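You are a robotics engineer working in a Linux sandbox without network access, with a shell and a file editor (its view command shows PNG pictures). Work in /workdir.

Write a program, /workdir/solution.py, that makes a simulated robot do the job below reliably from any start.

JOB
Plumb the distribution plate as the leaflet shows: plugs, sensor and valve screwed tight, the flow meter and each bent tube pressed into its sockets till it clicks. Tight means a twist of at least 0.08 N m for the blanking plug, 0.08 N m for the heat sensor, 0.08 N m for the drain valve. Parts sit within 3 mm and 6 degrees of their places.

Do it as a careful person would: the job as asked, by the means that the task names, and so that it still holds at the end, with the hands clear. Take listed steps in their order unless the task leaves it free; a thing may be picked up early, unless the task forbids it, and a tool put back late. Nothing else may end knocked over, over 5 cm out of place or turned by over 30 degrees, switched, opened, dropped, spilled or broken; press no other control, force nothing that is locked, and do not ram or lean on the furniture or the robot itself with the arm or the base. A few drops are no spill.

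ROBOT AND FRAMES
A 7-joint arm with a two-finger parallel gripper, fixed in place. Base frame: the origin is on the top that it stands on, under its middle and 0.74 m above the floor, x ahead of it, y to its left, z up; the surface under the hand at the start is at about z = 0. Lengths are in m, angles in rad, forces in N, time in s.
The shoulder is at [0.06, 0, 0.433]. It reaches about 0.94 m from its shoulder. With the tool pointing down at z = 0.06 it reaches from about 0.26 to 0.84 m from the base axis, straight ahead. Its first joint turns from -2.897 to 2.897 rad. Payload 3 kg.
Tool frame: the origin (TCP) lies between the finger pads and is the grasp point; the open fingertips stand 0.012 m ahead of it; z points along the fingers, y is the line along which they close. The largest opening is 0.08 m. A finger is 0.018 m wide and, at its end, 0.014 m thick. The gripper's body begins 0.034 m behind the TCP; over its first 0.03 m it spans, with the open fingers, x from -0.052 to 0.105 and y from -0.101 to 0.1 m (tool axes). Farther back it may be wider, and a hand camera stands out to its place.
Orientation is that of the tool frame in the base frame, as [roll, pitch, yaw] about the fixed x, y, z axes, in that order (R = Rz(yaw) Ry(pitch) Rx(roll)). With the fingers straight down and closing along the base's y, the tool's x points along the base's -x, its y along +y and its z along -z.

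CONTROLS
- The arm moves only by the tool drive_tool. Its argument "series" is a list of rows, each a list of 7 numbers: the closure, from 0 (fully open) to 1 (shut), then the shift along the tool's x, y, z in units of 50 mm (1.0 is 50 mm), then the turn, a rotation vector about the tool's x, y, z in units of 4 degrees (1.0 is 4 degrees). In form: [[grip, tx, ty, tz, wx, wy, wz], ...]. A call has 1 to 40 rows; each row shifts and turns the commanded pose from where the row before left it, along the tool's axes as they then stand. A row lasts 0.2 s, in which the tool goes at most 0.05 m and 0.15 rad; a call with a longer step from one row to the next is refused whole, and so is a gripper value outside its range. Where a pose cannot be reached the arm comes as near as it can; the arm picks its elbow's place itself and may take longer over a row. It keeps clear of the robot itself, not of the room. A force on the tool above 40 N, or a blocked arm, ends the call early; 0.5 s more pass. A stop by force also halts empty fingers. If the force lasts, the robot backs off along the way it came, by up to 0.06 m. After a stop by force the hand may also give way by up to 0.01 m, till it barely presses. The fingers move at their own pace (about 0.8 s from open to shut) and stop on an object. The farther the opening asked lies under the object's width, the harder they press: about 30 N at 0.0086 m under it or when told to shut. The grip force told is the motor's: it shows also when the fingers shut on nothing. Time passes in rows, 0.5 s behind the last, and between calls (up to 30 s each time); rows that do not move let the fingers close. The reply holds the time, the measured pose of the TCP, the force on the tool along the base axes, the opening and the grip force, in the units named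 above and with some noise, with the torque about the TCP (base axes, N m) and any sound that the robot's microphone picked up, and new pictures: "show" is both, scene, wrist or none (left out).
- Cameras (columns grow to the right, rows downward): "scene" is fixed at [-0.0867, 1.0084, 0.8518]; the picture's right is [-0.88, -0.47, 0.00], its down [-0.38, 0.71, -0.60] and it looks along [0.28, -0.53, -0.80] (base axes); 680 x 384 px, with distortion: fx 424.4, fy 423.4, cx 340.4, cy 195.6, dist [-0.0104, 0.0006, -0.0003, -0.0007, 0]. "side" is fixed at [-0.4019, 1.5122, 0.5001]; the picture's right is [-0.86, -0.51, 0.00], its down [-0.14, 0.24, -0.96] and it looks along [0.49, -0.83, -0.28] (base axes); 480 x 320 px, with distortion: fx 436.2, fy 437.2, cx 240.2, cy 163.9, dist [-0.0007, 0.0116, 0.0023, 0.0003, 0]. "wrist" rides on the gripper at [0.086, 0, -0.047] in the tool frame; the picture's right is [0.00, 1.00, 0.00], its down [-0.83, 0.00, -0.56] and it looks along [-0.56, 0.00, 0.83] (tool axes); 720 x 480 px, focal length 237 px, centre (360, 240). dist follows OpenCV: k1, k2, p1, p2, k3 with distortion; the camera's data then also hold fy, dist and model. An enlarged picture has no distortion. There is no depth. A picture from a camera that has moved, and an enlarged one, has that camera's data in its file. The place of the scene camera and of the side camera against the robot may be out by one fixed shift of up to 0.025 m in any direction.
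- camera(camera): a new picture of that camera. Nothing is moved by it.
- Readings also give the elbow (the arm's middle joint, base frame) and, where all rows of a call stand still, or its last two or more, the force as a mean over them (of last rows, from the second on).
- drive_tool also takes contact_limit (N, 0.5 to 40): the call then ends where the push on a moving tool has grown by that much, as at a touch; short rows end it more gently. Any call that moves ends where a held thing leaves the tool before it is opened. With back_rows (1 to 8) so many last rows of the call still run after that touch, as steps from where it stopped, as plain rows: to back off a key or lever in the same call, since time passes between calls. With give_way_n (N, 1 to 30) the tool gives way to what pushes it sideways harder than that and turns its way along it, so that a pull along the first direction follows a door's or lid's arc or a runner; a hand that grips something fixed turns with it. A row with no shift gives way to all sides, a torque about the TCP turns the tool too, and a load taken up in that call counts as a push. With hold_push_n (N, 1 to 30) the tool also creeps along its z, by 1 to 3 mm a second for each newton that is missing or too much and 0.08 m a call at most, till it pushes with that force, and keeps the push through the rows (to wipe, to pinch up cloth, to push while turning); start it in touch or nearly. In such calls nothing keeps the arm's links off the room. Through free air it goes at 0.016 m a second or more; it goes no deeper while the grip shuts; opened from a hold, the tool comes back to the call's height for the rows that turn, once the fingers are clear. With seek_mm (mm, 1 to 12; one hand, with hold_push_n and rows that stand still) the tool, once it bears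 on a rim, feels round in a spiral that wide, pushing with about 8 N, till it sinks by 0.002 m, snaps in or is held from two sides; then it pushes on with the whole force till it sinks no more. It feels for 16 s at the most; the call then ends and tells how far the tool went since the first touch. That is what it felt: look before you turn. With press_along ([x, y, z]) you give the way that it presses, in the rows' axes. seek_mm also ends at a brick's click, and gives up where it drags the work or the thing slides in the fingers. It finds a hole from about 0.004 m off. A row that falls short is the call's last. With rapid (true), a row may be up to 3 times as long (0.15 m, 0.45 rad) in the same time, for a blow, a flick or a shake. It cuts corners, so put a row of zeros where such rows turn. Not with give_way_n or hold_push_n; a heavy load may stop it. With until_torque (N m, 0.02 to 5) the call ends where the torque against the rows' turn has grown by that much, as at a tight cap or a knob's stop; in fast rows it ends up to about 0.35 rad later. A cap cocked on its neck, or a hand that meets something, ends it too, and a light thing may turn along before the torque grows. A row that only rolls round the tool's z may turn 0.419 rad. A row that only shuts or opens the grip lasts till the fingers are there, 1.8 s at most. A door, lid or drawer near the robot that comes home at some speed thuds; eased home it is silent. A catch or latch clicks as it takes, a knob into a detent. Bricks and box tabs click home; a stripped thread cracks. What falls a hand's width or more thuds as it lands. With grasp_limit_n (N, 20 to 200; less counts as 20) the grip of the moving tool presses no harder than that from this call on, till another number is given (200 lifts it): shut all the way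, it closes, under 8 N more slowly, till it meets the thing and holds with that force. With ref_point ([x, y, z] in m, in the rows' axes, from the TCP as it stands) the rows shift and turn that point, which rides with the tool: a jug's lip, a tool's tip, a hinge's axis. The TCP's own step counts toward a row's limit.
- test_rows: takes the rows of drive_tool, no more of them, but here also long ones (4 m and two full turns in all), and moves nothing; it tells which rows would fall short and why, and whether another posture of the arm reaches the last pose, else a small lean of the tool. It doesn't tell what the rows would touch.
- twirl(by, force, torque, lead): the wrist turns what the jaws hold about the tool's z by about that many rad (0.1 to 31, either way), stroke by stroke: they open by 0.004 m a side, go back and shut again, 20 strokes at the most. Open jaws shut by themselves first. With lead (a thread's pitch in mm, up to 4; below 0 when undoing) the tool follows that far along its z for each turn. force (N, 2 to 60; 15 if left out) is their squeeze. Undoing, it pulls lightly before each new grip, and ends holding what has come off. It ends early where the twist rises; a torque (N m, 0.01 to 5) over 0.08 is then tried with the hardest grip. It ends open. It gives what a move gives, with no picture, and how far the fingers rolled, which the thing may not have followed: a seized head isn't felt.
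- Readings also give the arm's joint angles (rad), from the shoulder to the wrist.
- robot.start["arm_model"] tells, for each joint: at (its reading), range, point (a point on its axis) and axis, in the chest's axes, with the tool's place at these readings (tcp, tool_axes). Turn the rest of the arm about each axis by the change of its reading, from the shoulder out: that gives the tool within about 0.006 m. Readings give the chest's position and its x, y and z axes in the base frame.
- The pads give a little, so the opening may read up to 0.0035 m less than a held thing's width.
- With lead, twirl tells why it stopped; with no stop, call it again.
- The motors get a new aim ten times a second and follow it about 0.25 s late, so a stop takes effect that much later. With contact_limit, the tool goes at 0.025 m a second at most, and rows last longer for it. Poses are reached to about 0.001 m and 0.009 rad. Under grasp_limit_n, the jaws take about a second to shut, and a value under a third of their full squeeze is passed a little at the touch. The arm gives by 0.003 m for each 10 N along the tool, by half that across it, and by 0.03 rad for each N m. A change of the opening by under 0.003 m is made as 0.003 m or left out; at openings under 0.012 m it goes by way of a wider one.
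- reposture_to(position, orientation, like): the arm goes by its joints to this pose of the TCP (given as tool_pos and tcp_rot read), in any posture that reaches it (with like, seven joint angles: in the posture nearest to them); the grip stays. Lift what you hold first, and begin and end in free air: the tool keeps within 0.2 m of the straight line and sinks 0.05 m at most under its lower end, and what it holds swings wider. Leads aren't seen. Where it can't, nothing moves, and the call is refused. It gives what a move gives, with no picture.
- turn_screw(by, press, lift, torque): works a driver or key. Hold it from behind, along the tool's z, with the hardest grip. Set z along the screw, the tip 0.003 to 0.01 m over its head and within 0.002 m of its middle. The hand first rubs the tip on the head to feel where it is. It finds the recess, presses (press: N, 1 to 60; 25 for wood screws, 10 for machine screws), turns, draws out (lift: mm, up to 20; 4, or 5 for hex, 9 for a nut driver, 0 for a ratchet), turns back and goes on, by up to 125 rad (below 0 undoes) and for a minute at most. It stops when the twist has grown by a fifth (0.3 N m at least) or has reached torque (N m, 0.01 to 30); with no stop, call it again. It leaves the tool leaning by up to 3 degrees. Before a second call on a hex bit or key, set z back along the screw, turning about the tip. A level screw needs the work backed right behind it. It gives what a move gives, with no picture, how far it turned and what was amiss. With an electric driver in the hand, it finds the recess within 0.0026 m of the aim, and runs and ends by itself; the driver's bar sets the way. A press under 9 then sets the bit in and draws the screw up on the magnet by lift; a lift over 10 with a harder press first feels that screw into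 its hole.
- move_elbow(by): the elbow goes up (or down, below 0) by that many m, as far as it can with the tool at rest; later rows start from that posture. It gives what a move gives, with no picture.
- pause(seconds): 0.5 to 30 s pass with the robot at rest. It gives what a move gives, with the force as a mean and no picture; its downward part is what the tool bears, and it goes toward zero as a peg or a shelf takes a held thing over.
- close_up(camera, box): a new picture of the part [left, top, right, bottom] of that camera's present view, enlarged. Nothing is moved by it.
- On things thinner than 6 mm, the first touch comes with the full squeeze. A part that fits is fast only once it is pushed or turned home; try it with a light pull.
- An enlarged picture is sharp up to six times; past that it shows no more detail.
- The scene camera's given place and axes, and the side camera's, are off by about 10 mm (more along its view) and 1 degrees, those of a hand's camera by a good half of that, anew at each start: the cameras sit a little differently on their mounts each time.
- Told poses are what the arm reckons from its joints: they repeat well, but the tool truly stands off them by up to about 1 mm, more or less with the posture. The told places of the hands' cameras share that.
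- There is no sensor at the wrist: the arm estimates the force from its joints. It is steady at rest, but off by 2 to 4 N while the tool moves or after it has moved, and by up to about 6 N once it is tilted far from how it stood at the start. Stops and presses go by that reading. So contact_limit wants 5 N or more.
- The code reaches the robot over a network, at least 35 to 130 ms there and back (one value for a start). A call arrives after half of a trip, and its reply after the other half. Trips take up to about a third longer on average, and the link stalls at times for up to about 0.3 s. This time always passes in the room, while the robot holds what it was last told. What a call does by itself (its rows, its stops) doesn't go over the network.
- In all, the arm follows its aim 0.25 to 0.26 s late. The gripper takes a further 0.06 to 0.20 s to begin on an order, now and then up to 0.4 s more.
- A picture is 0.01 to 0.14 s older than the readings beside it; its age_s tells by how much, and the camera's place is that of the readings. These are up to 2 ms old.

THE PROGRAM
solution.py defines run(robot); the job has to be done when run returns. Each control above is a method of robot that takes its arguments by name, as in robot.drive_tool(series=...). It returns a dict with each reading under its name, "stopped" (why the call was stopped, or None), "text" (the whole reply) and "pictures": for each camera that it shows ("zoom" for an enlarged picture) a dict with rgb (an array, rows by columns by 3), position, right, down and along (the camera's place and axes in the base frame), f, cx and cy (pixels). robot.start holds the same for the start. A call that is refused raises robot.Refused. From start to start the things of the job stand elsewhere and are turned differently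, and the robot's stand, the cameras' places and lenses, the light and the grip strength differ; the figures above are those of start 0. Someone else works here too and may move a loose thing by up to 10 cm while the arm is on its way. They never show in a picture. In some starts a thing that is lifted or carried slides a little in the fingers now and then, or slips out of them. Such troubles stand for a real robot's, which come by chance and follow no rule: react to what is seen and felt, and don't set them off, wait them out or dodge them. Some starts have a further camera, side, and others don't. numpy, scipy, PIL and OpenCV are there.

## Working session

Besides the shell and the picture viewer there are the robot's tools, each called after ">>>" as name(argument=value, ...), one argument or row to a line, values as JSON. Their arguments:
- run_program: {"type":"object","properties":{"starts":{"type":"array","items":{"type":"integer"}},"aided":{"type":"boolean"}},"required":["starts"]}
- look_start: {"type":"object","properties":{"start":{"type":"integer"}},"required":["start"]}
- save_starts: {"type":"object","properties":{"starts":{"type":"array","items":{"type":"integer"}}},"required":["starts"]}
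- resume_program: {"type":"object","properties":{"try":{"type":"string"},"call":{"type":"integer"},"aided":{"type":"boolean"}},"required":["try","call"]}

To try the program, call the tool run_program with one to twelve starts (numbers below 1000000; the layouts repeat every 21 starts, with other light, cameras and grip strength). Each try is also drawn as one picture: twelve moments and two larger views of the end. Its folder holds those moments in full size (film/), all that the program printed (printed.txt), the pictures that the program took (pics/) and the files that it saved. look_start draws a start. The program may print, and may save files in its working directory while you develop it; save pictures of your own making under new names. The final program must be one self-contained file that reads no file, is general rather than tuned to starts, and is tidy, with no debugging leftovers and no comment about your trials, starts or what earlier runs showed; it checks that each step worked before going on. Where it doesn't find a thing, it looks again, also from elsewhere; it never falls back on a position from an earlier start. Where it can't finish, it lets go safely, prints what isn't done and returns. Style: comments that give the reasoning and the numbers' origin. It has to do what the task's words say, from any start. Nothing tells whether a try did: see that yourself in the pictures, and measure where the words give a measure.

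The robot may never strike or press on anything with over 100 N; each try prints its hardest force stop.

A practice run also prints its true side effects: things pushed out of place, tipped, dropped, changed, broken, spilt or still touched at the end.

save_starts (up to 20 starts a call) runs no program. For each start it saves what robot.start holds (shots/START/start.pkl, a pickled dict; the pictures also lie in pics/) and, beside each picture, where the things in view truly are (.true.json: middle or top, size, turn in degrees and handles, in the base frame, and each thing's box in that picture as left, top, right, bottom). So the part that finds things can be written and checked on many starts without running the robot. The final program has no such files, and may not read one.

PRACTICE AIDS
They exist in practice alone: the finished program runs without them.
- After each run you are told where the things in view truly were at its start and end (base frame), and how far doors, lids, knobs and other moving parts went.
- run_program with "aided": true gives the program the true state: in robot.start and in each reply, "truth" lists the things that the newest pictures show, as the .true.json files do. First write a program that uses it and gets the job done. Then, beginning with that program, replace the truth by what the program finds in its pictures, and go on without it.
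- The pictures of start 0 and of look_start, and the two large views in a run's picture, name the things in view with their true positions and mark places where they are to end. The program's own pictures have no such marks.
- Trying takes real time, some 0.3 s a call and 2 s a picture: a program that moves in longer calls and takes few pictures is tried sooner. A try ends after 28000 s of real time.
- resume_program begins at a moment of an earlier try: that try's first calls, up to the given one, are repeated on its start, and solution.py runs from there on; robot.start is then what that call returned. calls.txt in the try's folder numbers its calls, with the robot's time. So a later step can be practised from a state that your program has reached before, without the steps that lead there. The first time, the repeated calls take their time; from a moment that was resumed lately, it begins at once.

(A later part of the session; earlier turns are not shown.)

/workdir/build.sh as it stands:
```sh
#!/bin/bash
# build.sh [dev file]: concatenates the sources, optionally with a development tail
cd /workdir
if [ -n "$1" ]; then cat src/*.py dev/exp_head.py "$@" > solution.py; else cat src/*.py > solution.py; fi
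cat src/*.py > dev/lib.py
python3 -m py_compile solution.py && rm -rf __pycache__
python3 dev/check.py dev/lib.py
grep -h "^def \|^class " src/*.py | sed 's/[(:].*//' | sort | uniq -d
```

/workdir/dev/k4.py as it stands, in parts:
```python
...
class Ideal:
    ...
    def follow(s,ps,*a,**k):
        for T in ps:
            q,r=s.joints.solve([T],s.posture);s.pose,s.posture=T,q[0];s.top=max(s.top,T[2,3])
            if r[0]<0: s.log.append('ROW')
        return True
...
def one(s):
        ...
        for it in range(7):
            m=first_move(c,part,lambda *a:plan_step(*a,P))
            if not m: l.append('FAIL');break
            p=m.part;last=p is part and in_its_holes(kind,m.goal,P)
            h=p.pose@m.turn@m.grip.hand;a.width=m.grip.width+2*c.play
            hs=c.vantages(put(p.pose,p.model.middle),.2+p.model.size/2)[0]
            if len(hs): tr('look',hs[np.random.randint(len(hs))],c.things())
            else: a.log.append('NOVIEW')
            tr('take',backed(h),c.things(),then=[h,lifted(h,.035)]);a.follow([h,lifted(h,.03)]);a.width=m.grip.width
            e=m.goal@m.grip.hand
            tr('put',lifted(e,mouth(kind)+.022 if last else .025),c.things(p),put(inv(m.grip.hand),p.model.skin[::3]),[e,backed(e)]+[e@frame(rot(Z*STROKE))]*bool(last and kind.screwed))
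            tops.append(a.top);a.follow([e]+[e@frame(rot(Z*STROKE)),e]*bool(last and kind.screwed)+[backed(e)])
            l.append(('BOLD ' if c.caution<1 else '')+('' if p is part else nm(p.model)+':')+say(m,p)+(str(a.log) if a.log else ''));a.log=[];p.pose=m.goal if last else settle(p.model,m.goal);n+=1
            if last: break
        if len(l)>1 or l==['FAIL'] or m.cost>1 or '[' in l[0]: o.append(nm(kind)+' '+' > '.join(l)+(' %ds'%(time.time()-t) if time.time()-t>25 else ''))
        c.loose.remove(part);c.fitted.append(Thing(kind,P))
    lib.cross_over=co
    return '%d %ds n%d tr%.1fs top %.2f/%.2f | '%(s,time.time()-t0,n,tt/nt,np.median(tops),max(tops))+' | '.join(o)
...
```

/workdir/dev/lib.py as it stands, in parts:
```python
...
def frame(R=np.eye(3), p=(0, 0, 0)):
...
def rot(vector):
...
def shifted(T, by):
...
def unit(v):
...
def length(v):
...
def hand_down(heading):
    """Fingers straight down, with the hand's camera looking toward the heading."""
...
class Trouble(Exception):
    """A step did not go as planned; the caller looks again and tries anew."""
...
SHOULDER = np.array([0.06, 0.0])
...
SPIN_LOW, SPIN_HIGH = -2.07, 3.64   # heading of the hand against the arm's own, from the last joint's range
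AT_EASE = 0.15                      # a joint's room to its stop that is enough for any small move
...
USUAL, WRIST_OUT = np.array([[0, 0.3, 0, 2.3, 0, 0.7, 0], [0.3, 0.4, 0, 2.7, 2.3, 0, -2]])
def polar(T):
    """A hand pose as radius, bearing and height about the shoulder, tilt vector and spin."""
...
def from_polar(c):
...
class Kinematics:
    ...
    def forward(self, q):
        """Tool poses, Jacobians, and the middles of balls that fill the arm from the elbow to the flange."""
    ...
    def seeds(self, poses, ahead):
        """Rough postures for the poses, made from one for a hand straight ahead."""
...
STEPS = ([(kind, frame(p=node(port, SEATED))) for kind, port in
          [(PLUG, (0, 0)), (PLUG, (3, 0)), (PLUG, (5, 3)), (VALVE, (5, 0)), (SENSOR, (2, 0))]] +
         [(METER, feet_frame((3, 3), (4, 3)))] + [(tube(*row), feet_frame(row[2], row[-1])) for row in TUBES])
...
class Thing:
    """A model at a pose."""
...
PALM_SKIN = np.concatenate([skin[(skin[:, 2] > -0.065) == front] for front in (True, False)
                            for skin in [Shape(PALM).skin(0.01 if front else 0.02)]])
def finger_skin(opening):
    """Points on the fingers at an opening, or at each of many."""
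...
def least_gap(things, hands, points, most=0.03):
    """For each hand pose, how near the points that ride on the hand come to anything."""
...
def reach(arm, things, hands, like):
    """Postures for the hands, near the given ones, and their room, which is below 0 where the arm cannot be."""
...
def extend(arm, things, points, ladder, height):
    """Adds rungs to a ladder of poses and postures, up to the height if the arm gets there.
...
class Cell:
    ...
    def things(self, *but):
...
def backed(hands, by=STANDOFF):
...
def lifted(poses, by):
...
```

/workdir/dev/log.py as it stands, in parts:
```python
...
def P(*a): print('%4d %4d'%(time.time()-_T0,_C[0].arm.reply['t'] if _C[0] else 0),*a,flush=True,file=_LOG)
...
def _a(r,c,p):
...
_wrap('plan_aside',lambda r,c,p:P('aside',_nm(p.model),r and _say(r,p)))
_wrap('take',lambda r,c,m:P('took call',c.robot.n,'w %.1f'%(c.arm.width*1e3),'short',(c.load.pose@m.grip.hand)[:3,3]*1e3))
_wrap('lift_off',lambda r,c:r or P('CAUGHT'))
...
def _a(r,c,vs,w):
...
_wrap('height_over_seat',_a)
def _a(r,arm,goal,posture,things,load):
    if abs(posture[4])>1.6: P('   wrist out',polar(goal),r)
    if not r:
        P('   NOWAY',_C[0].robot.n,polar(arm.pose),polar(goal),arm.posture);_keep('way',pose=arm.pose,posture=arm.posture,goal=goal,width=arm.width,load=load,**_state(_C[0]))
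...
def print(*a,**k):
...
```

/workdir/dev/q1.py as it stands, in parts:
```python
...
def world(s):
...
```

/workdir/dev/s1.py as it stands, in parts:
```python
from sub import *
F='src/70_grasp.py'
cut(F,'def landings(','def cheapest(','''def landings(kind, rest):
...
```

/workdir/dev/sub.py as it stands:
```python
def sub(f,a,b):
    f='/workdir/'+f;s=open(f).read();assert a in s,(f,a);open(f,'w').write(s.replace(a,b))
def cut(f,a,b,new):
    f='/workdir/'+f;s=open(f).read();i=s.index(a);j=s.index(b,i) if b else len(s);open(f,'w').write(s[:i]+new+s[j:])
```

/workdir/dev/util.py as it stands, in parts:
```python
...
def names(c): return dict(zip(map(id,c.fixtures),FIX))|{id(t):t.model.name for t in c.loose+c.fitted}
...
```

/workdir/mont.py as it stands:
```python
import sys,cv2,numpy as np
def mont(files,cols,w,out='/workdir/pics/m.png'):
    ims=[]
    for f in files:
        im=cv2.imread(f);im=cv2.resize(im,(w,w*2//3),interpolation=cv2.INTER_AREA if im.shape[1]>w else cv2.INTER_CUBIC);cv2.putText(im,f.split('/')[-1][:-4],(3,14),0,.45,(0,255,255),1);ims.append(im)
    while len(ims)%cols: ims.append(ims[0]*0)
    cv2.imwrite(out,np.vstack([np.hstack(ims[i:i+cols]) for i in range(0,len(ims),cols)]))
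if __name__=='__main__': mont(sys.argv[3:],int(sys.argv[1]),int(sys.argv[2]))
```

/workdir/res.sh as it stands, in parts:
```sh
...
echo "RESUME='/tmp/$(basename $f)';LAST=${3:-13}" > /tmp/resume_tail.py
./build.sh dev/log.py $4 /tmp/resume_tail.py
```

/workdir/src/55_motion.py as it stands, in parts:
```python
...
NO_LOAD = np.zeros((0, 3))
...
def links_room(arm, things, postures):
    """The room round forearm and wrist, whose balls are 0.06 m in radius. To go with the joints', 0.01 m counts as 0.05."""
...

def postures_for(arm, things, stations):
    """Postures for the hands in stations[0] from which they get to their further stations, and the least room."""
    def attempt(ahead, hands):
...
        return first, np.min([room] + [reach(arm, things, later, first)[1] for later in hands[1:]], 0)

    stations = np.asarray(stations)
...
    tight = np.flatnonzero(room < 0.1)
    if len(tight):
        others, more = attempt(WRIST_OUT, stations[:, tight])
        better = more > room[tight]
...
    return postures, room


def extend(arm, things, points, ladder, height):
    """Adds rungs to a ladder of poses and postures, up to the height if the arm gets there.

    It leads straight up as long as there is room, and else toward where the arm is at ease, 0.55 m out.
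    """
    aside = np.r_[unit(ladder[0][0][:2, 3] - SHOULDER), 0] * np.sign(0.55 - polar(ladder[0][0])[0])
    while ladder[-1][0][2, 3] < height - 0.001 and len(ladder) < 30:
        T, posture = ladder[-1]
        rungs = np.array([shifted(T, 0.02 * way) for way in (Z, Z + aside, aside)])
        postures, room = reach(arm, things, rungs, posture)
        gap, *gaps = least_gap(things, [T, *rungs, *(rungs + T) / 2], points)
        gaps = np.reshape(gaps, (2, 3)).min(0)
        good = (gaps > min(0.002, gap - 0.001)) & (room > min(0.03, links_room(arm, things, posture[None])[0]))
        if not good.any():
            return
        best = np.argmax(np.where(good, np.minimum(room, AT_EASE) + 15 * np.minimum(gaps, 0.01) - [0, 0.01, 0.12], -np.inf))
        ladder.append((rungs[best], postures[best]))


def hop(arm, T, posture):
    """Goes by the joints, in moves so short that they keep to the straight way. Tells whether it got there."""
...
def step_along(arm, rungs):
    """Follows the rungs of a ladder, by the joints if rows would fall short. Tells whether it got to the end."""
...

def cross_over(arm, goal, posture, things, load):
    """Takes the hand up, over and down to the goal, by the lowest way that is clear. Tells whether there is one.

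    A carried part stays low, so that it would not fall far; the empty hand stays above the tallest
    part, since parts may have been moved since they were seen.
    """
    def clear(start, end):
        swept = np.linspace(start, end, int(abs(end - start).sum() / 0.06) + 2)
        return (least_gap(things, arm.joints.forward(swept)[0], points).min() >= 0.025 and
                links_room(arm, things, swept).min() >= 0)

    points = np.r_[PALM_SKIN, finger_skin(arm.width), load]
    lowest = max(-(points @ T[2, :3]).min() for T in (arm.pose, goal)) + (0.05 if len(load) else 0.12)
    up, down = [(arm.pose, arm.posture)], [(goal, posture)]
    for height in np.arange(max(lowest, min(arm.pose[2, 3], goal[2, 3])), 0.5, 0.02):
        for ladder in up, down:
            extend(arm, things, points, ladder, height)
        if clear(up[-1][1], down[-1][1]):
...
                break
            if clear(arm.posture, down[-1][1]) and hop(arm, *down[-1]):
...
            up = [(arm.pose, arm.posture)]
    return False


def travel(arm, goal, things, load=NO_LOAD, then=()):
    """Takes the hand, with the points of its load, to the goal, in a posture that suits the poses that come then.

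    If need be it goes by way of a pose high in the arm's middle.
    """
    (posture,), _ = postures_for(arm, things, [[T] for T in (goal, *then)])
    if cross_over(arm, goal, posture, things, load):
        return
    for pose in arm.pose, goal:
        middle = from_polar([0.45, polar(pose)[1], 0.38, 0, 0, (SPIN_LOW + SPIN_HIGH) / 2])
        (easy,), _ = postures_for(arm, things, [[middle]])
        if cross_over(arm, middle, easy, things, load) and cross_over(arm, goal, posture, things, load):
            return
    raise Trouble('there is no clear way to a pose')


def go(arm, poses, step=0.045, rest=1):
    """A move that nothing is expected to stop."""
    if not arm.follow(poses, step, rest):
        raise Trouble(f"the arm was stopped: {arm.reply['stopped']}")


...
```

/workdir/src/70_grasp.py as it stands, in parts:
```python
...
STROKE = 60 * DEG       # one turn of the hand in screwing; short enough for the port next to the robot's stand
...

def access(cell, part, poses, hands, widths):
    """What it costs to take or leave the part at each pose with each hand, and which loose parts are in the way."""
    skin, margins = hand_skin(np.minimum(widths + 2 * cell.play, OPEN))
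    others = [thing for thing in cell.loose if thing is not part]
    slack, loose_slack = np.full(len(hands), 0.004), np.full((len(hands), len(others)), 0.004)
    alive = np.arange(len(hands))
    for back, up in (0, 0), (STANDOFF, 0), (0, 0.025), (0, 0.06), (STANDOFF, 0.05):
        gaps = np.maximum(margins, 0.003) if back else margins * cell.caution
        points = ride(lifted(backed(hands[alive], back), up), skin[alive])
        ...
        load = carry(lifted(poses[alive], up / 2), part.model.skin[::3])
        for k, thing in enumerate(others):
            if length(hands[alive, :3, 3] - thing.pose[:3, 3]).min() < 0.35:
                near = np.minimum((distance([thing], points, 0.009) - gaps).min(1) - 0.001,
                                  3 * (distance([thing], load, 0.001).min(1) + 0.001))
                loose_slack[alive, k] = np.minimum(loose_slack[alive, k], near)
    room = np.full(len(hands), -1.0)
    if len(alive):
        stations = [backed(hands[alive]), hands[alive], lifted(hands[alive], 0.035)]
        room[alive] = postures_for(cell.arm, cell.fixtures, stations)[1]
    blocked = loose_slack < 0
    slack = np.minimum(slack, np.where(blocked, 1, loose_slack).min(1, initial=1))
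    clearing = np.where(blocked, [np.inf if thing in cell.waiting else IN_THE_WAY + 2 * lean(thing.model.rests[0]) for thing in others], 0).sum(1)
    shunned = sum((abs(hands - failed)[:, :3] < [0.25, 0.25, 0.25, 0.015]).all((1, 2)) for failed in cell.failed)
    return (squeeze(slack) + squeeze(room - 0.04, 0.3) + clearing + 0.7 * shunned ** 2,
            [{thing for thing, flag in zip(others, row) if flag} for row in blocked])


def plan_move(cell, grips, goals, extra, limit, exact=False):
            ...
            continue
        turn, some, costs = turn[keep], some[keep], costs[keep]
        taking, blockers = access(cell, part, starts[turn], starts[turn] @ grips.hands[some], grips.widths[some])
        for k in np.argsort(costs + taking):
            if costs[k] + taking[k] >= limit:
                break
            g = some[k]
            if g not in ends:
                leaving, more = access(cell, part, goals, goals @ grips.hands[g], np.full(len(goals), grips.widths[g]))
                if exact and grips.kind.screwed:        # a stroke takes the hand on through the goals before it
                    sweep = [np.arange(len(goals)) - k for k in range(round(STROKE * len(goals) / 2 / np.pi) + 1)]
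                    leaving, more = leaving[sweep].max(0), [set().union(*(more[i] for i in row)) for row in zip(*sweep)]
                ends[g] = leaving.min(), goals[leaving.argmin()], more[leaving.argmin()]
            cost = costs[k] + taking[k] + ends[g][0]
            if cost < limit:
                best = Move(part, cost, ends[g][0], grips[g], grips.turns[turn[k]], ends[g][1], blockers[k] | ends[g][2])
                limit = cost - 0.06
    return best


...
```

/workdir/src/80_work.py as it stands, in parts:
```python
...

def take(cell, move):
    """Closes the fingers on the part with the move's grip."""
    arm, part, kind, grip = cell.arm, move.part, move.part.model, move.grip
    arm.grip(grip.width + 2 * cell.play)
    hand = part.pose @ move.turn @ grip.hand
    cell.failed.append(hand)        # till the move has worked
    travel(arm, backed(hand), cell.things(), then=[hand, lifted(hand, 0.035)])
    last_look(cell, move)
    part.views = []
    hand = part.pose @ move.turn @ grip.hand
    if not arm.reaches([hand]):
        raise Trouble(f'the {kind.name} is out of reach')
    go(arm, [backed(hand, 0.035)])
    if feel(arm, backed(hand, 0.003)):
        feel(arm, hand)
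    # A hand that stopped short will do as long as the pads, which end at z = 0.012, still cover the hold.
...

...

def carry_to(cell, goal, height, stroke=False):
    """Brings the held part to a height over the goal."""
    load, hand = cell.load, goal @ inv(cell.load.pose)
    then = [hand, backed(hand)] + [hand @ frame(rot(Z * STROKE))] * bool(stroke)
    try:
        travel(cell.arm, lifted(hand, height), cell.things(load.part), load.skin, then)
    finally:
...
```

```bash
cd /workdir; cat > /tmp/ed.py <<'EOF'
from sub import *
f='src/55_motion.py'
sub(f,"""        best = np.argmax(np.where(good, np.minimum(room, AT_EASE) + 15 * np.minimum(gaps, 0.01) - [0, 0.01, 0.12], -np.inf))
""","""        merit = np.minimum(room, AT_EASE) + np.sqrt(np.maximum(gaps, 0)) - [0, 0.01, 0.12]
        best = np.argmax(np.where(good, merit, -np.inf))
""")
sub(f,"def cross_over(arm, goal, posture, things, load):","def cross_over(arm, goal, posture, things, load, margin):")
sub(f,"points).min() >= 0.025 and","points).min() >= margin and")
cut(f,"    If need be it goes by way","def go(arm",'''    If need be it goes by way of a pose high in the arm's middle, and then with a narrower margin.
    """
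    (posture,), _ = postures_for(arm, things, [[T] for T in (goal, *then)])
    for margin in 0.025, 0.01:
        if cross_over(arm, goal, posture, things, load, margin):
            return
        for pose in arm.pose, goal:
            middle = from_polar([0.45, polar(pose)[1], 0.38, 0, 0, (SPIN_LOW + SPIN_HIGH) / 2])
            (easy,), _ = postures_for(arm, things, [[middle]])
            if all(cross_over(arm, *end, things, load, margin) for end in ((middle, easy), (goal, posture))):
                return
    raise Trouble('there is no clear way to a pose')


''')
sub('dev/log.py',"def _a(r,arm,goal,posture,things,load):","def _a(r,arm,goal,posture,things,load,margin):")
EOF
cd dev; PYTHONPATH=. python3 /tmp/ed.py; cd ..; ./build.sh dev/log.py; cd dev; time python3 k9.py | tail; timeout 420 python3 k4.py 23 25 28 32 33 37
```

```text
24 lines over 120 
36 [np.True_, 1, 0, 0] [ 0.26 -0.73  0.03  0.    0.    3.03] 1 [ 0.26 -0.73  0.06  0.    0.    3.03] [-1.48  0.87  0.82  2.83  1.07 -0.58  2.08] [-1.48  0.87  0.82  2.83  1.07 -0.58  2.08] [27.68] [0.35]
32 [0.87 1.   1.   0.14 0.94 0.  ] 0.18001304696035889
36 [0.83 1.   0.97 0.13 2.05 0.1 ] 0.1524297199451512
37 [0.77 1.   1.   0.13 1.23 0.  ] 0.16000849635332468
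23 31s n17 tr0.3s top 0.15/0.25 | plug gold:1.00 t0/0 > 0.51 t0/0[ROW] | plug 1.44 t0/0 > 0.26 t0/0 | valve 1.43 t14/15[sw take] > 0.29 t0/0 | sensor 0.51 t0/0[sw take] | meter 1.79 t1/1 lean88 > 1.86 t50/39 | orange 0.40 t0/0[sw take]
25 68s n14 tr1.3s top 0.14/0.25 | valve 1.71 t14/15[NOWAY take[ 0.15 -0.1   0.08  0.04  0.26  2.98], mid take, sw take, NOWAY put[ 0.45 -0.25  0.05  0.25 -0.07  1.29], mid put] > 0.67 t0/0[sw put] 53s | red 0.35 t0/0[sw take] | orange 0.40 t0/0[sw take]
28 44s n14 tr0.6s top 0.17/0.34 | valve 1.68 t7/7[sw take, mid put] > 0.41 t0/0[mid take, ROW, ROW] 25s | sensor 0.38 t0/0[sw take] | white 1.02 t14/14 | orange 0.40 t0/0[sw take]
32 22s n14 tr0.3s top 0.13/0.22 | plug 1.56 t0/0[sw take] > 0.26 t0/0 | plug 0.69 t0/0[sw take] | valve 0.61 t17/0[sw take, ROW] | sensor 0.37 t0/0[sw take] | red 0.35 t0/0[sw take] | orange 1.37 t35/30[sw take]
33 34s n14 tr0.3s top 0.17/0.26 | valve 1.26 t7/7 > 0.41 t0/0 | blue 1.09 t18/18 | orange 0.40 t0/0[sw take]
37 28s n14 tr0.5s top 0.15/0.27 | plug 0.51 t0/0[sw take] | plug 1.47 t14/15 > 0.26 t0/0[mid look, mid take] | valve 0.79 t0/0[sw take] | sensor 0.11 t0/0[sw look]
real	1m9.452s
user	2m11.505s
sys	0m0.463s
```

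```bash
cd /workdir/dev; sed -n '1,/^H=\[\]/p' k7.py > k10.py; cat >> k10.py <<'EOF'
c=world(25);th=c.things();pts=np.r_[PALM_SKIN,finger_skin(.03)]
v=[p for p in c.loose if 'valve' in p.model.name][0];print(polar(v.pose@frame(hand_down(0)))[:3],v.pose[:3,3])
T=from_polar([.15,-.1,.08,.04,.26,2.98]);h=backed(T,-.05)
(q,),(r,)=postures_for(a0,c.fixtures,[[T],[h],[lifted(h,.035)]]);print(q,r)
L=[(T,q)];extend(a0,th,pts,L,.3)
for T,q in L: print(polar(T),q,least_gap(th,[T],pts)*1e3,reach(a0,th,[T],q)[1])
aside=np.r_[unit(T[:2, 3] - SHOULDER), 0]
R=np.array([shifted(T, 0.02 * way) for way in (Z, Z + aside, aside)]);print(reach(a0,th,R,q),least_gap(th,R,pts)*1e3,[names(c)[id(t)] for t in th if least_gap([t],R,pts).min()<.01])
EOF
python3 k10.py; grep "valve" ../runs/030_start46/log.txt | cut -c1-150 | head
```

```text
[ 0.13 -0.08  0.01] [ 0.19 -0.01  0.01]
[-0.13  0.5   0.34  2.89  1.8  -0.05  1.8 ] 0.1
[ 0.15 -0.1   0.08  0.04  0.26  2.98] [-0.13  0.5   0.34  2.89  1.8  -0.05  1.8 ] [21.36] [0.15]
(array([[ 0.19,  0.33,  0.1 ,  3.03,  1.46,  0.1 ,  2.08],
       [ 0.55,  0.33, -0.26,  3.  ,  1.38,  0.22,  2.08],
       [ 0.13,  0.44,  0.12,  2.93,  1.48,  0.07,  2.08]]), array([-1., -1., -1.])) [30.   21.63 14.91] []
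  70   45 stock ['green', 'red', 'orange', 'blue', 'gold', 'white', 'silver', 'sensor', 'valve', 'plug', 'plug', 'plug', 'meter'] doubt []
 716  728 inspect valve 0.75 [189.85 -10.02  24.54] lean 0 err [-0.2 -0.   0.5] tilt 0.0/0
 734  728 plan valve 5.01 t45/44 hold [ 0.  0. 28.] !orange False
 807  802 inspect valve 0.76 [190.08  -9.99  24.77] lean 0 err [0.1 0.  0.8] tilt 0.0/0
 809  802 plan valve 1.55 t45/44 hold [ 0.  0. 28.] False
 857  850 inspect valve 0.81 [ 503.76 -104.49   18.85] lean 0 err [-0.2  0.5 -0.1] tilt 0.0/0
 858  850 plan valve 0.75 t0/0 hold [ 0.  0. 28.] True
1057 1072 SEAT valve 0.2 err [-0.9  0.  -0.4] tilt 0.0/0 call 417
```

```bash
cd /workdir; cat > /tmp/ed.py <<'EOF'
from sub import *
f='src/55_motion.py'
cut(f,'def postures_for(','def extend(','''def toward_ease(hands):
    """The level direction from each hand toward where the arm is at ease, 0.55 m from the shoulder."""
    out = (hands[..., :3, 3] - [*SHOULDER, 0]) * [1, 1, 0]
    return unit(out) * np.sign(0.55 - length(out))[..., None]


def postures_for(arm, things, stations):
    """Postures for the hands in stations[0] from which they get to their further stations, and the least room."""
    def attempt(ahead, hands):
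        first, room = reach(arm, things, hands[0], arm.joints.seeds(hands[0], ahead))
        return first, np.min([room] + [reach(arm, things, later, first)[1] for later in hands[1:]], 0)

    stations = np.asarray(stations)
    postures, room = attempt(USUAL, stations)
    tight = np.flatnonzero(room < 0.1)
    if len(tight):
        # A wrist that is turned out soon meets its stops as the hand rises, so it needs a way out, too.
        exits = stations[0, tight].copy()
        exits[:, :3, 3] += 0.03 * toward_ease(exits) + 0.05 * Z
        others, more = attempt(WRIST_OUT, [*stations[:, tight], exits])
        better = more > room[tight]
        postures[tight[better]], room[tight[better]] = others[better], np.minimum(more[better], 0.1)
    return postures, room


''')
sub(f,"aside = np.r_[unit(ladder[0][0][:2, 3] - SHOULDER), 0] * np.sign(0.55 - polar(ladder[0][0])[0])","aside = toward_ease(ladder[0][0])")
sub(f,"and else toward where the arm is at ease, 0.55 m out.","and else toward where the arm is at ease.")
sub(f,"def travel(arm, goal, things, load=NO_LOAD, then=()):","def travel(arm, goal, things, load=NO_LOAD, then=()):")
cut(f,'def cross_over(','def go(arm','''def cross_over(arm, goal, posture, things, load, margin):
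    """Takes the hand up, over and down to the goal, by the lowest way that is clear. Tells whether there is one.

    A carried part stays low, so that it would not fall far; the empty hand stays above the tallest
    part, since parts may have been moved since they were seen.
    """
    def clear(start, end):
        swept = np.linspace(start, end, int(abs(end - start).sum() / 0.06) + 2)
        return (least_gap(things, arm.joints.forward(swept)[0], points).min() >= margin and
                links_room(arm, things, swept).min() >= 0)

    points = np.r_[PALM_SKIN, finger_skin(arm.width), load]
    lowest = max(-(points @ T[2, :3]).min() for T in (arm.pose, goal)) + (0.05 if len(load) else 0.12)
    up, down = [(arm.pose, arm.posture)], [(goal, posture)]
    for height in np.arange(max(lowest, min(arm.pose[2, 3], goal[2, 3])), 0.5, 0.02):
        for ladder in up, down:
            extend(arm, things, points, ladder, height)
        if clear(up[-1][1], down[-1][1]):
            if not step_along(arm, up[1:]):
                break
            if clear(arm.posture, down[-1][1]) and hop(arm, *down[-1]):
                return step_along(arm, down[:-1][::-1])
            up = [(arm.pose, arm.posture)]
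    return False


def travel(arm, goal, things, load=NO_LOAD, then=()):
    """Takes the hand, with the points of its load, to the goal, in a posture that suits the poses that come then.

    If need be it goes by way of an easy posture in the arm's middle, and then with a narrower margin.
    """
    (posture,), _ = postures_for(arm, things, [[T] for T in (goal, *then)])
    hubs = np.array([from_polar([0.42, polar(T)[1], z, 0, 0, (SPIN_LOW + SPIN_HIGH) / 2])
                     for z in (0.24, 0.38) for T in (arm.pose, goal)])
    for margin in 0.025, 0.01:
        if cross_over(arm, goal, posture, things, load, margin):
            return
        for hub in zip(hubs, postures_for(arm, things, [hubs])[0]):
            if all(cross_over(arm, *end, things, load, margin) for end in (hub, (goal, posture))):
                return
    raise Trouble('there is no clear way to a pose')


''')
sub(f,"""    points = np.r_[PALM_SKIN, finger_skin(arm.width), load]
    lowest""","""    points = np.r_[PALM_SKIN, finger_skin(arm.width), load]
    if least_gap(things, [goal], points)[0] < -0.002:
        return False
    lowest""")
f='src/70_grasp.py'
sub(f,"def access(cell, part, poses, hands, widths):",'''def errand(hands, screwing=False):
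    """The poses that the hand has to reach when it takes or leaves a part."""
    return [backed(hands), hands, lifted(hands, 0.035)] + [hands @ frame(rot(Z * STROKE))] * screwing


def access(cell, part, poses, hands, widths, screwing=False):''')
sub(f,"""        stations = [backed(hands[alive]), hands[alive], lifted(hands[alive], 0.035)]
        room[alive] = postures_for(cell.arm, cell.fixtures, stations)[1]""","""        room[alive] = postures_for(cell.arm, cell.fixtures, errand(hands[alive], screwing))[1]""")
sub(f,"""                leaving, more = access(cell, part, goals, goals @ grips.hands[g], np.full(len(goals), grips.widths[g]))
                if exact and grips.kind.screwed:        # a stroke takes the hand on through the goals before it""",
"""                widths, screwing = np.full(len(goals), grips.widths[g]), exact and grips.kind.screwed
                leaving, more = access(cell, part, goals, goals @ grips.hands[g], widths, screwing)
                if screwing:        # a stroke takes the hand on through the goals before it""")
f='src/80_work.py'
sub(f,"then=[hand, lifted(hand, 0.035)])","then=errand(hand, screwing))")
sub(f,"def take(cell, move):","def take(cell, move, screwing):")
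sub(f,"    take(cell, move)\n","    take(cell, move, begun and part.model.screwed)\n")
sub(f,"""    then = [hand, backed(hand)] + [hand @ frame(rot(Z * STROKE))] * bool(stroke)
""","")
sub(f,"load.skin, then)","load.skin, errand(hand, screwing))")
sub(f,"height, stroke=False):","height, screwing=False):")
sub('dev/log.py',"lambda r,c,m:P('took","lambda r,c,m,s:P('took")
sub('dev/k4.py',"then=[h,lifted(h,.035)]","then=errand(h)");sub('dev/k4.py',"[e,backed(e)]+[e@frame(rot(Z*STROKE))]*bool(last and kind.screwed))","errand(e,bool(last and kind.screwed)))")
EOF
cd dev; PYTHONPATH=. python3 /tmp/ed.py; cd ..; ./build.sh dev/log.py; grep -n "screwed *=" src/*.py; cd dev; timeout 560 python3 k4.py 23 25 28 32 33 37 21 31
```

```text
24 lines over 120 
src/40_parts.py:24:        self.bars, self.holds, self.feet, self.screwed = bars, holds, np.array(feet), len(feet) == 1
23 33s n17 tr0.3s top 0.15/0.25 | plug gold:1.00 t0/0 > 0.51 t0/0[ROW] | plug 1.44 t0/0 > 0.26 t0/0 | valve 1.43 t14/15[sw take] > 0.29 t0/0 | sensor 0.51 t0/0[sw take] | meter 1.79 t1/1 lean88 > 1.86 t50/39 | orange 0.45 t0/0[sw take]
25 65s n19 tr0.3s top 0.13/0.22 | plug 0.26 t0/0[sw look] | valve orange:2.08 t59/4 lean64 > 1.76 t14/15[sw take] > 1.00 t0/0 > 1.00 t0/0 > 1.00 t0/0 > 1.00 t0/0 > 1.00 t0/0 49s | red 0.35 t0/0[sw take] | orange 1.15 t21/45
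28 35s n14 tr0.3s top 0.16/0.25 | valve 1.88 t7/7[sw take] > 0.41 t0/0[sw put] | sensor 0.38 t0/0[sw take] | white 1.02 t14/14 | orange 0.44 t0/0[sw take]
32 24s n14 tr0.3s top 0.13/0.22 | plug 1.56 t0/0[sw take] > 0.26 t0/0 | plug 0.69 t0/0[sw take] | valve 0.61 t17/0[sw look, sw take, sw put] | sensor 0.37 t0/0[sw take] | meter 0.09 t0/0[sw look] | red 0.35 t0/0[sw take] | orange 1.37 t35/30[sw take]
33 37s n14 tr0.3s top 0.16/0.26 | valve 1.26 t7/7 > 0.41 t0/0[sw look, sw put] | blue 1.09 t18/18 | orange 0.43 t0/0[sw take]
37 21s n14 tr0.3s top 0.15/0.27 | plug 0.51 t0/0[sw take] | plug 1.47 t14/15 > 0.26 t0/0 | valve 0.79 t0/0[sw take]
21 35s n17 tr0.3s top 0.15/0.29 | plug gold:1.00 t0/0 > 0.31 t0/0 | valve 1.74 t22/22 > 0.19 t0/0 | sensor 0.33 t0/0[sw look] | meter red:1.26 t14/14 > 1.90 t4/4 lean90 > 1.70 t49/40 | orange 0.43 t0/0[sw take]
31 21s n14 tr0.3s top 0.15/0.23 | plug 0.51 t0/0[sw take] | valve 0.55 t0/0[sw take] | sensor 0.53 t0/0[sw take] | meter 3.63 t20/64 lean5 > 0.09 t0/0 | orange 1.20 t56/21
```

```bash
cd /workdir/dev; cat > k10.py <<'EOF'
from q1 import *
c=world(25);a=c.arm;P=c.plate@STEPS[3][1];p=polar(P@frame(hand_down(0)));print(p)
c.fitted=[Thing(k,c.plate@Q) for k,Q in STEPS[:3]]
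for spin in np.arange(-2,3.7,.4):
    h=np.array([from_polar([p[0],p[1],.06,0,0,spin])]);st=errand(h,True);ex=st[0].copy();ex[:,:3,3]+=.03*toward_ease(ex)+.05*Z;o=[]
    for e in USUAL,WRIST_OUT:
        q,r=reach(a,c.fixtures,st[0],a.joints.seeds(st[0],e));o.append(np.array([r[0]]+[reach(a,c.fixtures,s,q)[1][0] for s in st[1:]+[ex]]))
    print('%.1f'%spin,*o,q[0],least_gap(c.fixtures,np.concatenate(st),PALM_SKIN).round(3)*1e3)
EOF
python3 k10.py
```

```text
[ 0.27  1.04  0.03  0.   -0.    3.67]
-2.0 [0.   0.1  0.03 0.01 0.02] [0.31 0.24 0.35 0.24 0.16] [ 1.07  0.39  0.26  2.73  1.95 -0.1   0.32] [30. -8. 27. 11.]
-1.6 [0.   0.1  0.03 0.13 0.02] [0.31 0.24 0.35 0.24 0.16] [ 1.07  0.39  0.26  2.73  1.95 -0.1  -0.08] [30. -8. 27. -4.]
-1.2 [0.   0.1  0.03 0.11 0.02] [0.31 0.24 0.35 0.24 0.16] [ 1.07  0.39  0.26  2.73  1.95 -0.1  -0.48] [30. 11. 29. -8.]
-0.8 [0.   0.1  0.03 0.1  0.02] [0.31 0.24 0.35 0.24 0.16] [ 1.07  0.39  0.26  2.73  1.95 -0.1  -0.88] [30. -2. 30. -8.]
-0.4 [0.   0.1  0.03 0.1  0.02] [0.31 0.24 0.35 0.24 0.16] [ 1.07  0.39  0.26  2.73  1.95 -0.1  -1.28] [30. -2. 30. -8.]
-0.0 [0.   0.1  0.03 0.1  0.02] [0.31 0.24 0.35 0.24 0.16] [ 1.07  0.39  0.26  2.73  1.94 -0.1  -1.68] [30. -2. 30.  0.]
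0.4 [0.   0.1  0.03 0.1  0.02] [0.31 0.24 0.35 0.24 0.16] [ 1.07  0.39  0.26  2.73  1.94 -0.1  -2.08] [30.  1. 27. -2.]
0.8 [0.   0.1  0.03 0.1  0.02] [0.31 0.24 0.35 0.24 0.16] [ 1.07  0.39  0.26  2.73  1.94 -0.1  -2.48] [30. -8. 27. -2.]
1.2 [0.   0.1  0.03 0.1  0.02] [0.31 0.24 0.35 0.24 0.16] [ 1.07  0.39  0.26  2.73  1.94 -0.1  -2.88] [30. -8. 27. -2.]
1.6 [0.   0.1  0.03 0.1  0.02] [0.3  0.15 0.21 0.24 0.02] [ 1.09  0.38  0.24  2.74  1.91 -0.1  -3.23] [30. -8. 27. -8.]
2.0 [0.   0.1  0.03 0.1  0.02] [ 0.15  0.15  0.15 -1.    0.22] [ 1.    0.43  0.22  2.59  2.5  -0.15  1.93] [30.  3. 30. -8.]
2.4 [0.   0.1  0.03 0.1  0.02] [ 0.15  0.15  0.15 -1.    0.19] [ 1.    0.41  0.28  2.67  2.17 -0.14  1.93] [30.  1. 30. -8.]
2.8 [0.   0.1  0.03 0.1  0.02] [0.27 0.24 0.35 0.14 0.16] [ 1.07  0.39  0.26  2.73  1.94 -0.1   1.8 ] [30.  1. 30. -6.]
3.2 [0.   0.1  0.03 0.1  0.02] [0.31 0.24 0.35 0.24 0.16] [ 1.07  0.39  0.26  2.73  1.94 -0.1   1.4 ] [30.  9. 30.  1.]
3.6 [-0.02  0.07  0.    0.1   0.01] [0.31 0.24 0.35 0.24 0.16] [ 1.07  0.39  0.26  2.73  1.95 -0.1   1.  ] [30. -2. 27.  1.]
```

```bash
cd /workdir; cat > /tmp/ed.py <<'EOF'
from sub import *
f='src/70_grasp.py'
sub(f,"def access(cell, part, poses, hands, widths, screwing=False):","def access(cell, part, poses, hands, widths):")
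sub(f,"errand(hands[alive], screwing))[1]","errand(hands[alive]))[1]")
cut(f,"                widths, screwing = np.full","                ends[g] =","""                hands = goals @ grips.hands[g]
                leaving, more = access(cell, part, goals, hands, np.full(len(goals), grips.widths[g]))
                if exact and grips.kind.screwed:        # a stroke takes the hand on through the goals before it
                    sweep = [np.arange(len(goals)) - k for k in range(round(STROKE * len(goals) / 2 / np.pi) + 1)]
                    leaving, more = leaving[sweep].max(0), [set().union(*(more[i] for i in row)) for row in zip(*sweep)]
                    leaving[postures_for(cell.arm, cell.fixtures, errand(hands, True))[1] < 0.04] = np.inf
""")
EOF
cd dev; PYTHONPATH=. python3 /tmp/ed.py; cd ..; ./build.sh dev/log.py; cd dev; sed -i "s/s.log.append('ROW')/s.log.append('ROW'+str(polar(T))+str(q[0])+'%.2f'%r[0])/" k4.py; timeout 560 python3 k4.py 23 25
```

```text
24 lines over 120 
23 35s n17 tr0.3s top 0.15/0.25 | plug gold:1.00 t0/0 > 0.51 t0/0[ROW[ 0.25  0.42  0.02  0.    0.   -0.88][ 0.05  0.85  0.41  2.85  0.56 -0.58  0.3 ]-1.00] | plug 1.44 t0/0[sw look] > 0.26 t0/0 | valve 1.43 t14/15[sw take] > 0.29 t0/0 | sensor 0.51 t0/0[sw take] | meter 1.79 t1/1 lean88 > 1.86 t50/39 | orange 0.45 t0/0[sw take]
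25 58s n15 tr0.3s top 0.15/0.22 | valve orange:2.08 t59/4 lean64 > 1.76 t14/15[sw take] > 0.67 t0/0[sw put] 42s | sensor 0.17 t0/0[sw look] | red 0.35 t0/0[sw take] | orange 1.15 t21/45
```

```bash
cd /workdir; grep -h "SEAT" runs/030_*/log.txt | awk '{a[$4]=a[$4]" "$5} END{for(k in a) print k,a[k]}'; grep -h -B8 -A1 "SEAT white" runs/030_start57/log.txt | cut -c1-170 | head -24; ls runs/030_start57/*seat* | head -40
```

```text
orange  0.1 -0.4 -0.1 -0.0 -0.0 -1.1 -0.2 0.3
gold  0.0 0.0 0.0 -0.0 -0.5 -0.3 -0.3 0.1
red  -0.2 -0.4 0.2 0.0 -0.1 -0.2 -0.1 0.6
white  2.3 0.6 0.1 0.0 0.5 0.5 0.6 -0.0 2.7 2.4 1.0
meter  -0.9 0.1 -0.5 -0.2 -0.1 0.0 -0.4 0.4
sensor  0.1 0.5 0.0 -0.1 0.3 0.0 0.3 0.4
silver  -0.1 -0.1 -0.4 -0.0 -0.2 0.1 -0.3 0.3
valve  0.1 0.2 0.2 -0.3 0.5 -0.1 0.0 -0.4 0.3
plug  0.3 0.1 0.0 0.2 0.2 -0.0 0.2 0.0 -0.0 0.0 0.1 0.1 0.2 0.2 -0.0 0.2 0.0 -0.1 0.2 0.4 -0.1 -0.2 0.1 0.2 0.3 0.3 0.1
green  0.3 -0.2 0.1 1.0 0.4 0.6 -0.6 -0.1
blue  -0.4 -0.3 -0.4 -0.2 -0.5 -0.4 -0.6 0.0
2434 1970 inspect white 0.58 [ 487.34 -401.47   24.34] lean 2 err [-0.7 -0.5 -1.8] tilt 2.0/0
2434 1970 plan white 0.10 t2/0 hold [-0.  0. 40.] True
2441 1977   hover [0.76 0.64 0.65 0.72] [12. 20. 19. 12.] [ 0.13  0.02 -0.11]
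2445 1984 took call 805 w 12.4 short [0.12 0.   0.33]
2455 1989   inhand 0.64 #0 [0.82 0.66] [ 9. 11.] shift [-0.4  0.  -0.3] rot [-0.5  0.3  0.1] err [-0.  -0.6 -1.3] tilt 0.5/0
2462 1992   inhand 0.68 #0 [0.88 0.68] [ 9. 11.] shift [-0.6  0.1 -0.1] rot [-0.6  0.9  0.1] err [ 0.1 -0.  -1.7] tilt 0.5/0
2486 2013   bear 12 True [-2.   1.4  0.7] z 5.1
2498 2023   bear 28 True [-8.1  4.6 17.5] z 0.4
2506 2031 SEAT white 2.7 err [ 0.5  0.1 -2.2] tilt 0.0/0 call 849
2506 2031 EXC call 849 the white tube does not sit at its place | 
2518 2039 inspect white 0.62 [ 504.89 -270.32   52.1 ] lean 0 err [-0.1 -0.3 -2.1] tilt 0.0/0
2518 2039 plan white 0.00 t0/0 hold [-0.  0. 40.] True
2524 2046   hover [0.93 0.82 0.75 0.84] [ 9. 10. 18.  8.] [-0.1   0.03 -0.02]
2529 2053 took call 866 w 12.4 short [0.21 0.   0.24]
2543 2064   bear 28 False [-12.5   7.9  30.5] z 0.2
2554 2074 SEAT white 2.4 err [-0.1 -0.3 -2.1] tilt 0.0/0 call 885
2554 2074 EXC call 885 the white tube does not sit at its place | 
2566 2083 inspect white 0.61 [ 504.28 -270.56   52.2 ] lean 0 err [-0.7 -0.6 -2. ] tilt 0.0/0
2567 2083 plan white 0.05 t0/0 hold [-0.  0. 40.] True
2573 2092   hover [0.92 0.82 0.75 0.86] [ 9. 10. 18.  8.] [ 0.16 -0.16  0.  ]
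2578 2098 took call 902 w 12.4 short [-0.19  0.    0.02]
2591 2110   bear 28 False [-10.9   5.5  30.1] z 0.2
2603 2120 SEAT white 1.0 err [-0.7 -0.6 -2. ] tilt 0.0/0 call 921
2615 2131 inspect red 0.79 [332.52 -85.73  23.52] lean 0 err [ 0.5 -0.7 -1.6] tilt 0.1/0
runs/030_start57/o0130_seat0.jpg
runs/030_start57/o0130_seat1.jpg
runs/030_start57/o0211_seat0.jpg
runs/030_start57/o0211_seat1.jpg
runs/030_start57/o0323_seat0.jpg
runs/030_start57/o0323_seat1.jpg
runs/030_start57/o0533_seat0.jpg
runs/030_start57/o0533_seat1.jpg
runs/030_start57/o0678_seat0.jpg
runs/030_start57/o0678_seat1.jpg
runs/030_start57/o0734_seat0.jpg
runs/030_start57/o0734_seat1.jpg
runs/030_start57/o0788_seat0.jpg
runs/030_start57/o0788_seat1.jpg
runs/030_start57/o0849_seat0.jpg
runs/030_start57/o0849_seat1.jpg
runs/030_start57/o0885_seat0.jpg
runs/030_start57/o0885_seat1.jpg
runs/030_start57/o0921_seat0.jpg
runs/030_start57/o0921_seat1.jpg
runs/030_start57/o0981_seat0.jpg
runs/030_start57/o0981_seat1.jpg
runs/030_start57/o1036_seat0.jpg
runs/030_start57/o1036_seat1.jpg
runs/030_start57/o1091_seat0.jpg
runs/030_start57/o1091_seat1.jpg
runs/030_start57/o1148_seat0.jpg
runs/030_start57/o1148_seat1.jpg
runs/030_start57/o1204_seat0.jpg
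runs/030_start57/o1204_seat1.jpg
```

```bash
cd /workdir; python3 mont.py 2 600 runs/030_start57/o0849_seat*.jpg runs/030_start57/o0885_seat*.jpg; cat src/38_track.py
```

```text
# ------------------------------------------------------------------------------------------------
# Fitting a model's outline to the edges in pictures
# ------------------------------------------------------------------------------------------------


def doubled(normals):
    x, y = normals[..., 0], normals[..., 1]
    return np.stack([x * x - y * y, 2 * x * y], -1) / (x * x + y * y + 1e-12)[..., None]


def edge_curves(model, T, view, hidden, offsets):
    """Samples the edge strength across the model's outline, at offsets in m.

    Gives the curves, their weights, and how a step of the pose and a shift of the picture move each.
    """
    points, tangents, weight = model.contour(put(inv(T), view.eye))
    uv = view.pixels(put(T, points))
    seen = view.shows(uv, 6) & (put(inv(view.pose) @ T, points)[:, 2] > 0.02)
    seen[seen] = ~hidden(put(T, points[seen]), view)
    points, tangents, weight, uv = points[seen], tangents[seen], weight[seen], uv[seen]
    if len(points) == 0:
        return np.zeros((0, len(offsets))), weight, np.zeros((0, 8))
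    across = unit(np.cross(tangents, put(inv(T), view.eye) - points))
    along = view.pixels(put(T, points + 0.0005 * tangents)) - uv
    normal = unit(along[:, ::-1] * [1, -1])
    scale = ((view.pixels(put(T, points + 0.001 * across)) - uv) * normal).sum(1) / 0.001
    line = uv[:, None] + (normal * scale[:, None])[:, None] * offsets[:, None]
    field = np.mean([sample_edges(view.edges, line + k * along[:, None])[0] for k in (-1.2, -0.4, 0.4, 1.2)], 0)
    slopes = np.c_[across, np.cross(points, across), across @ T[:3, :3].T @ view.pose[:3, :2]]
    return (field * doubled(normal)[:, None]).sum(2), weight, slopes


def fit_outline(model, T, views, hidden, sigma, reach=0.002, wobble=0.0005, pivot=np.eye(4)):
    """Moves the pose till the outline lies on edges, starting with those within about reach.

    sigma tells how well the pose's six coordinates are known, in the frame pivot of the model. The
    arm's error lets each picture but the last one shift by about wobble. Gives the pose and, for each
    view, the edge strength summed along the outline and the most that this sum could be.
    """
    start, shifts = T, np.zeros((len(views), 2))
    back = pivot[:3, :3].T
    in_pivot = np.block([[back, back @ np.cross(pivot[:3, 3], np.eye(3))], [0 * back, back]])
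    stiffness = block_diag(in_pivot.T / np.square(sigma) @ in_pivot,
                           np.diag(np.repeat([wobble] * (len(views) - 1) + [1e-6], 2) ** -2))
    for width in np.geomspace(reach, 0.00035, 5):
        offsets = np.linspace(-1, 1, 61) * (3 * width + 2 * wobble)
        parts = [edge_curves(model, T, view, hidden, offsets) for view in views]
        curves, weight, slopes = (np.concatenate(column) for column in zip(*parts))
        owner = np.repeat(np.arange(len(views)), [len(part[1]) for part in parts])
        J = np.zeros((len(owner), 3 + len(views), 2))
        J[:, :3], J[np.arange(len(owner)), 3 + owner] = slopes[:, :6].reshape(-1, 3, 2), slopes[:, 6:]
        J = J.reshape(len(owner), len(stiffness))
        change = inv(start) @ T
        moved = np.r_[change[:3, 3], rotvec(change[:3, :3]), 0 * shifts.ravel()]
        step = np.r_[np.zeros(6), shifts.ravel()]
        for _ in range(12):
            near = np.maximum(curves, 0) ** 2 * np.exp(-0.5 * ((offsets - (J @ step)[:, None]) / width) ** 2)
            mass = near.sum(1) * (offsets[1] - offsets[0])
            target = near @ offsets / (near.sum(1) + 1e-9)
            # Neighbouring lines share their errors, so ten of them count as one reading.
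            w = weight * mass / (mass + 0.0003) / (10 * width ** 2)
            step = np.linalg.solve(J.T @ (J * w[:, None]) + stiffness, J.T @ (w * target) - stiffness @ moved)
        T, shifts = T @ nudge(step[:6]), step[6:].reshape(-1, 2)
    near = np.exp(-0.5 * ((offsets - (J @ step)[:, None]) / 0.0003) ** 2) + 1e-9
    strength = (curves * near).sum(1) / near.sum(1)
    weight = np.concatenate([balanced(part[1], part[2][:, :3]) for part in parts])
    return T, np.bincount(owner, strength * weight, len(views)), np.bincount(owner, weight, len(views))
```

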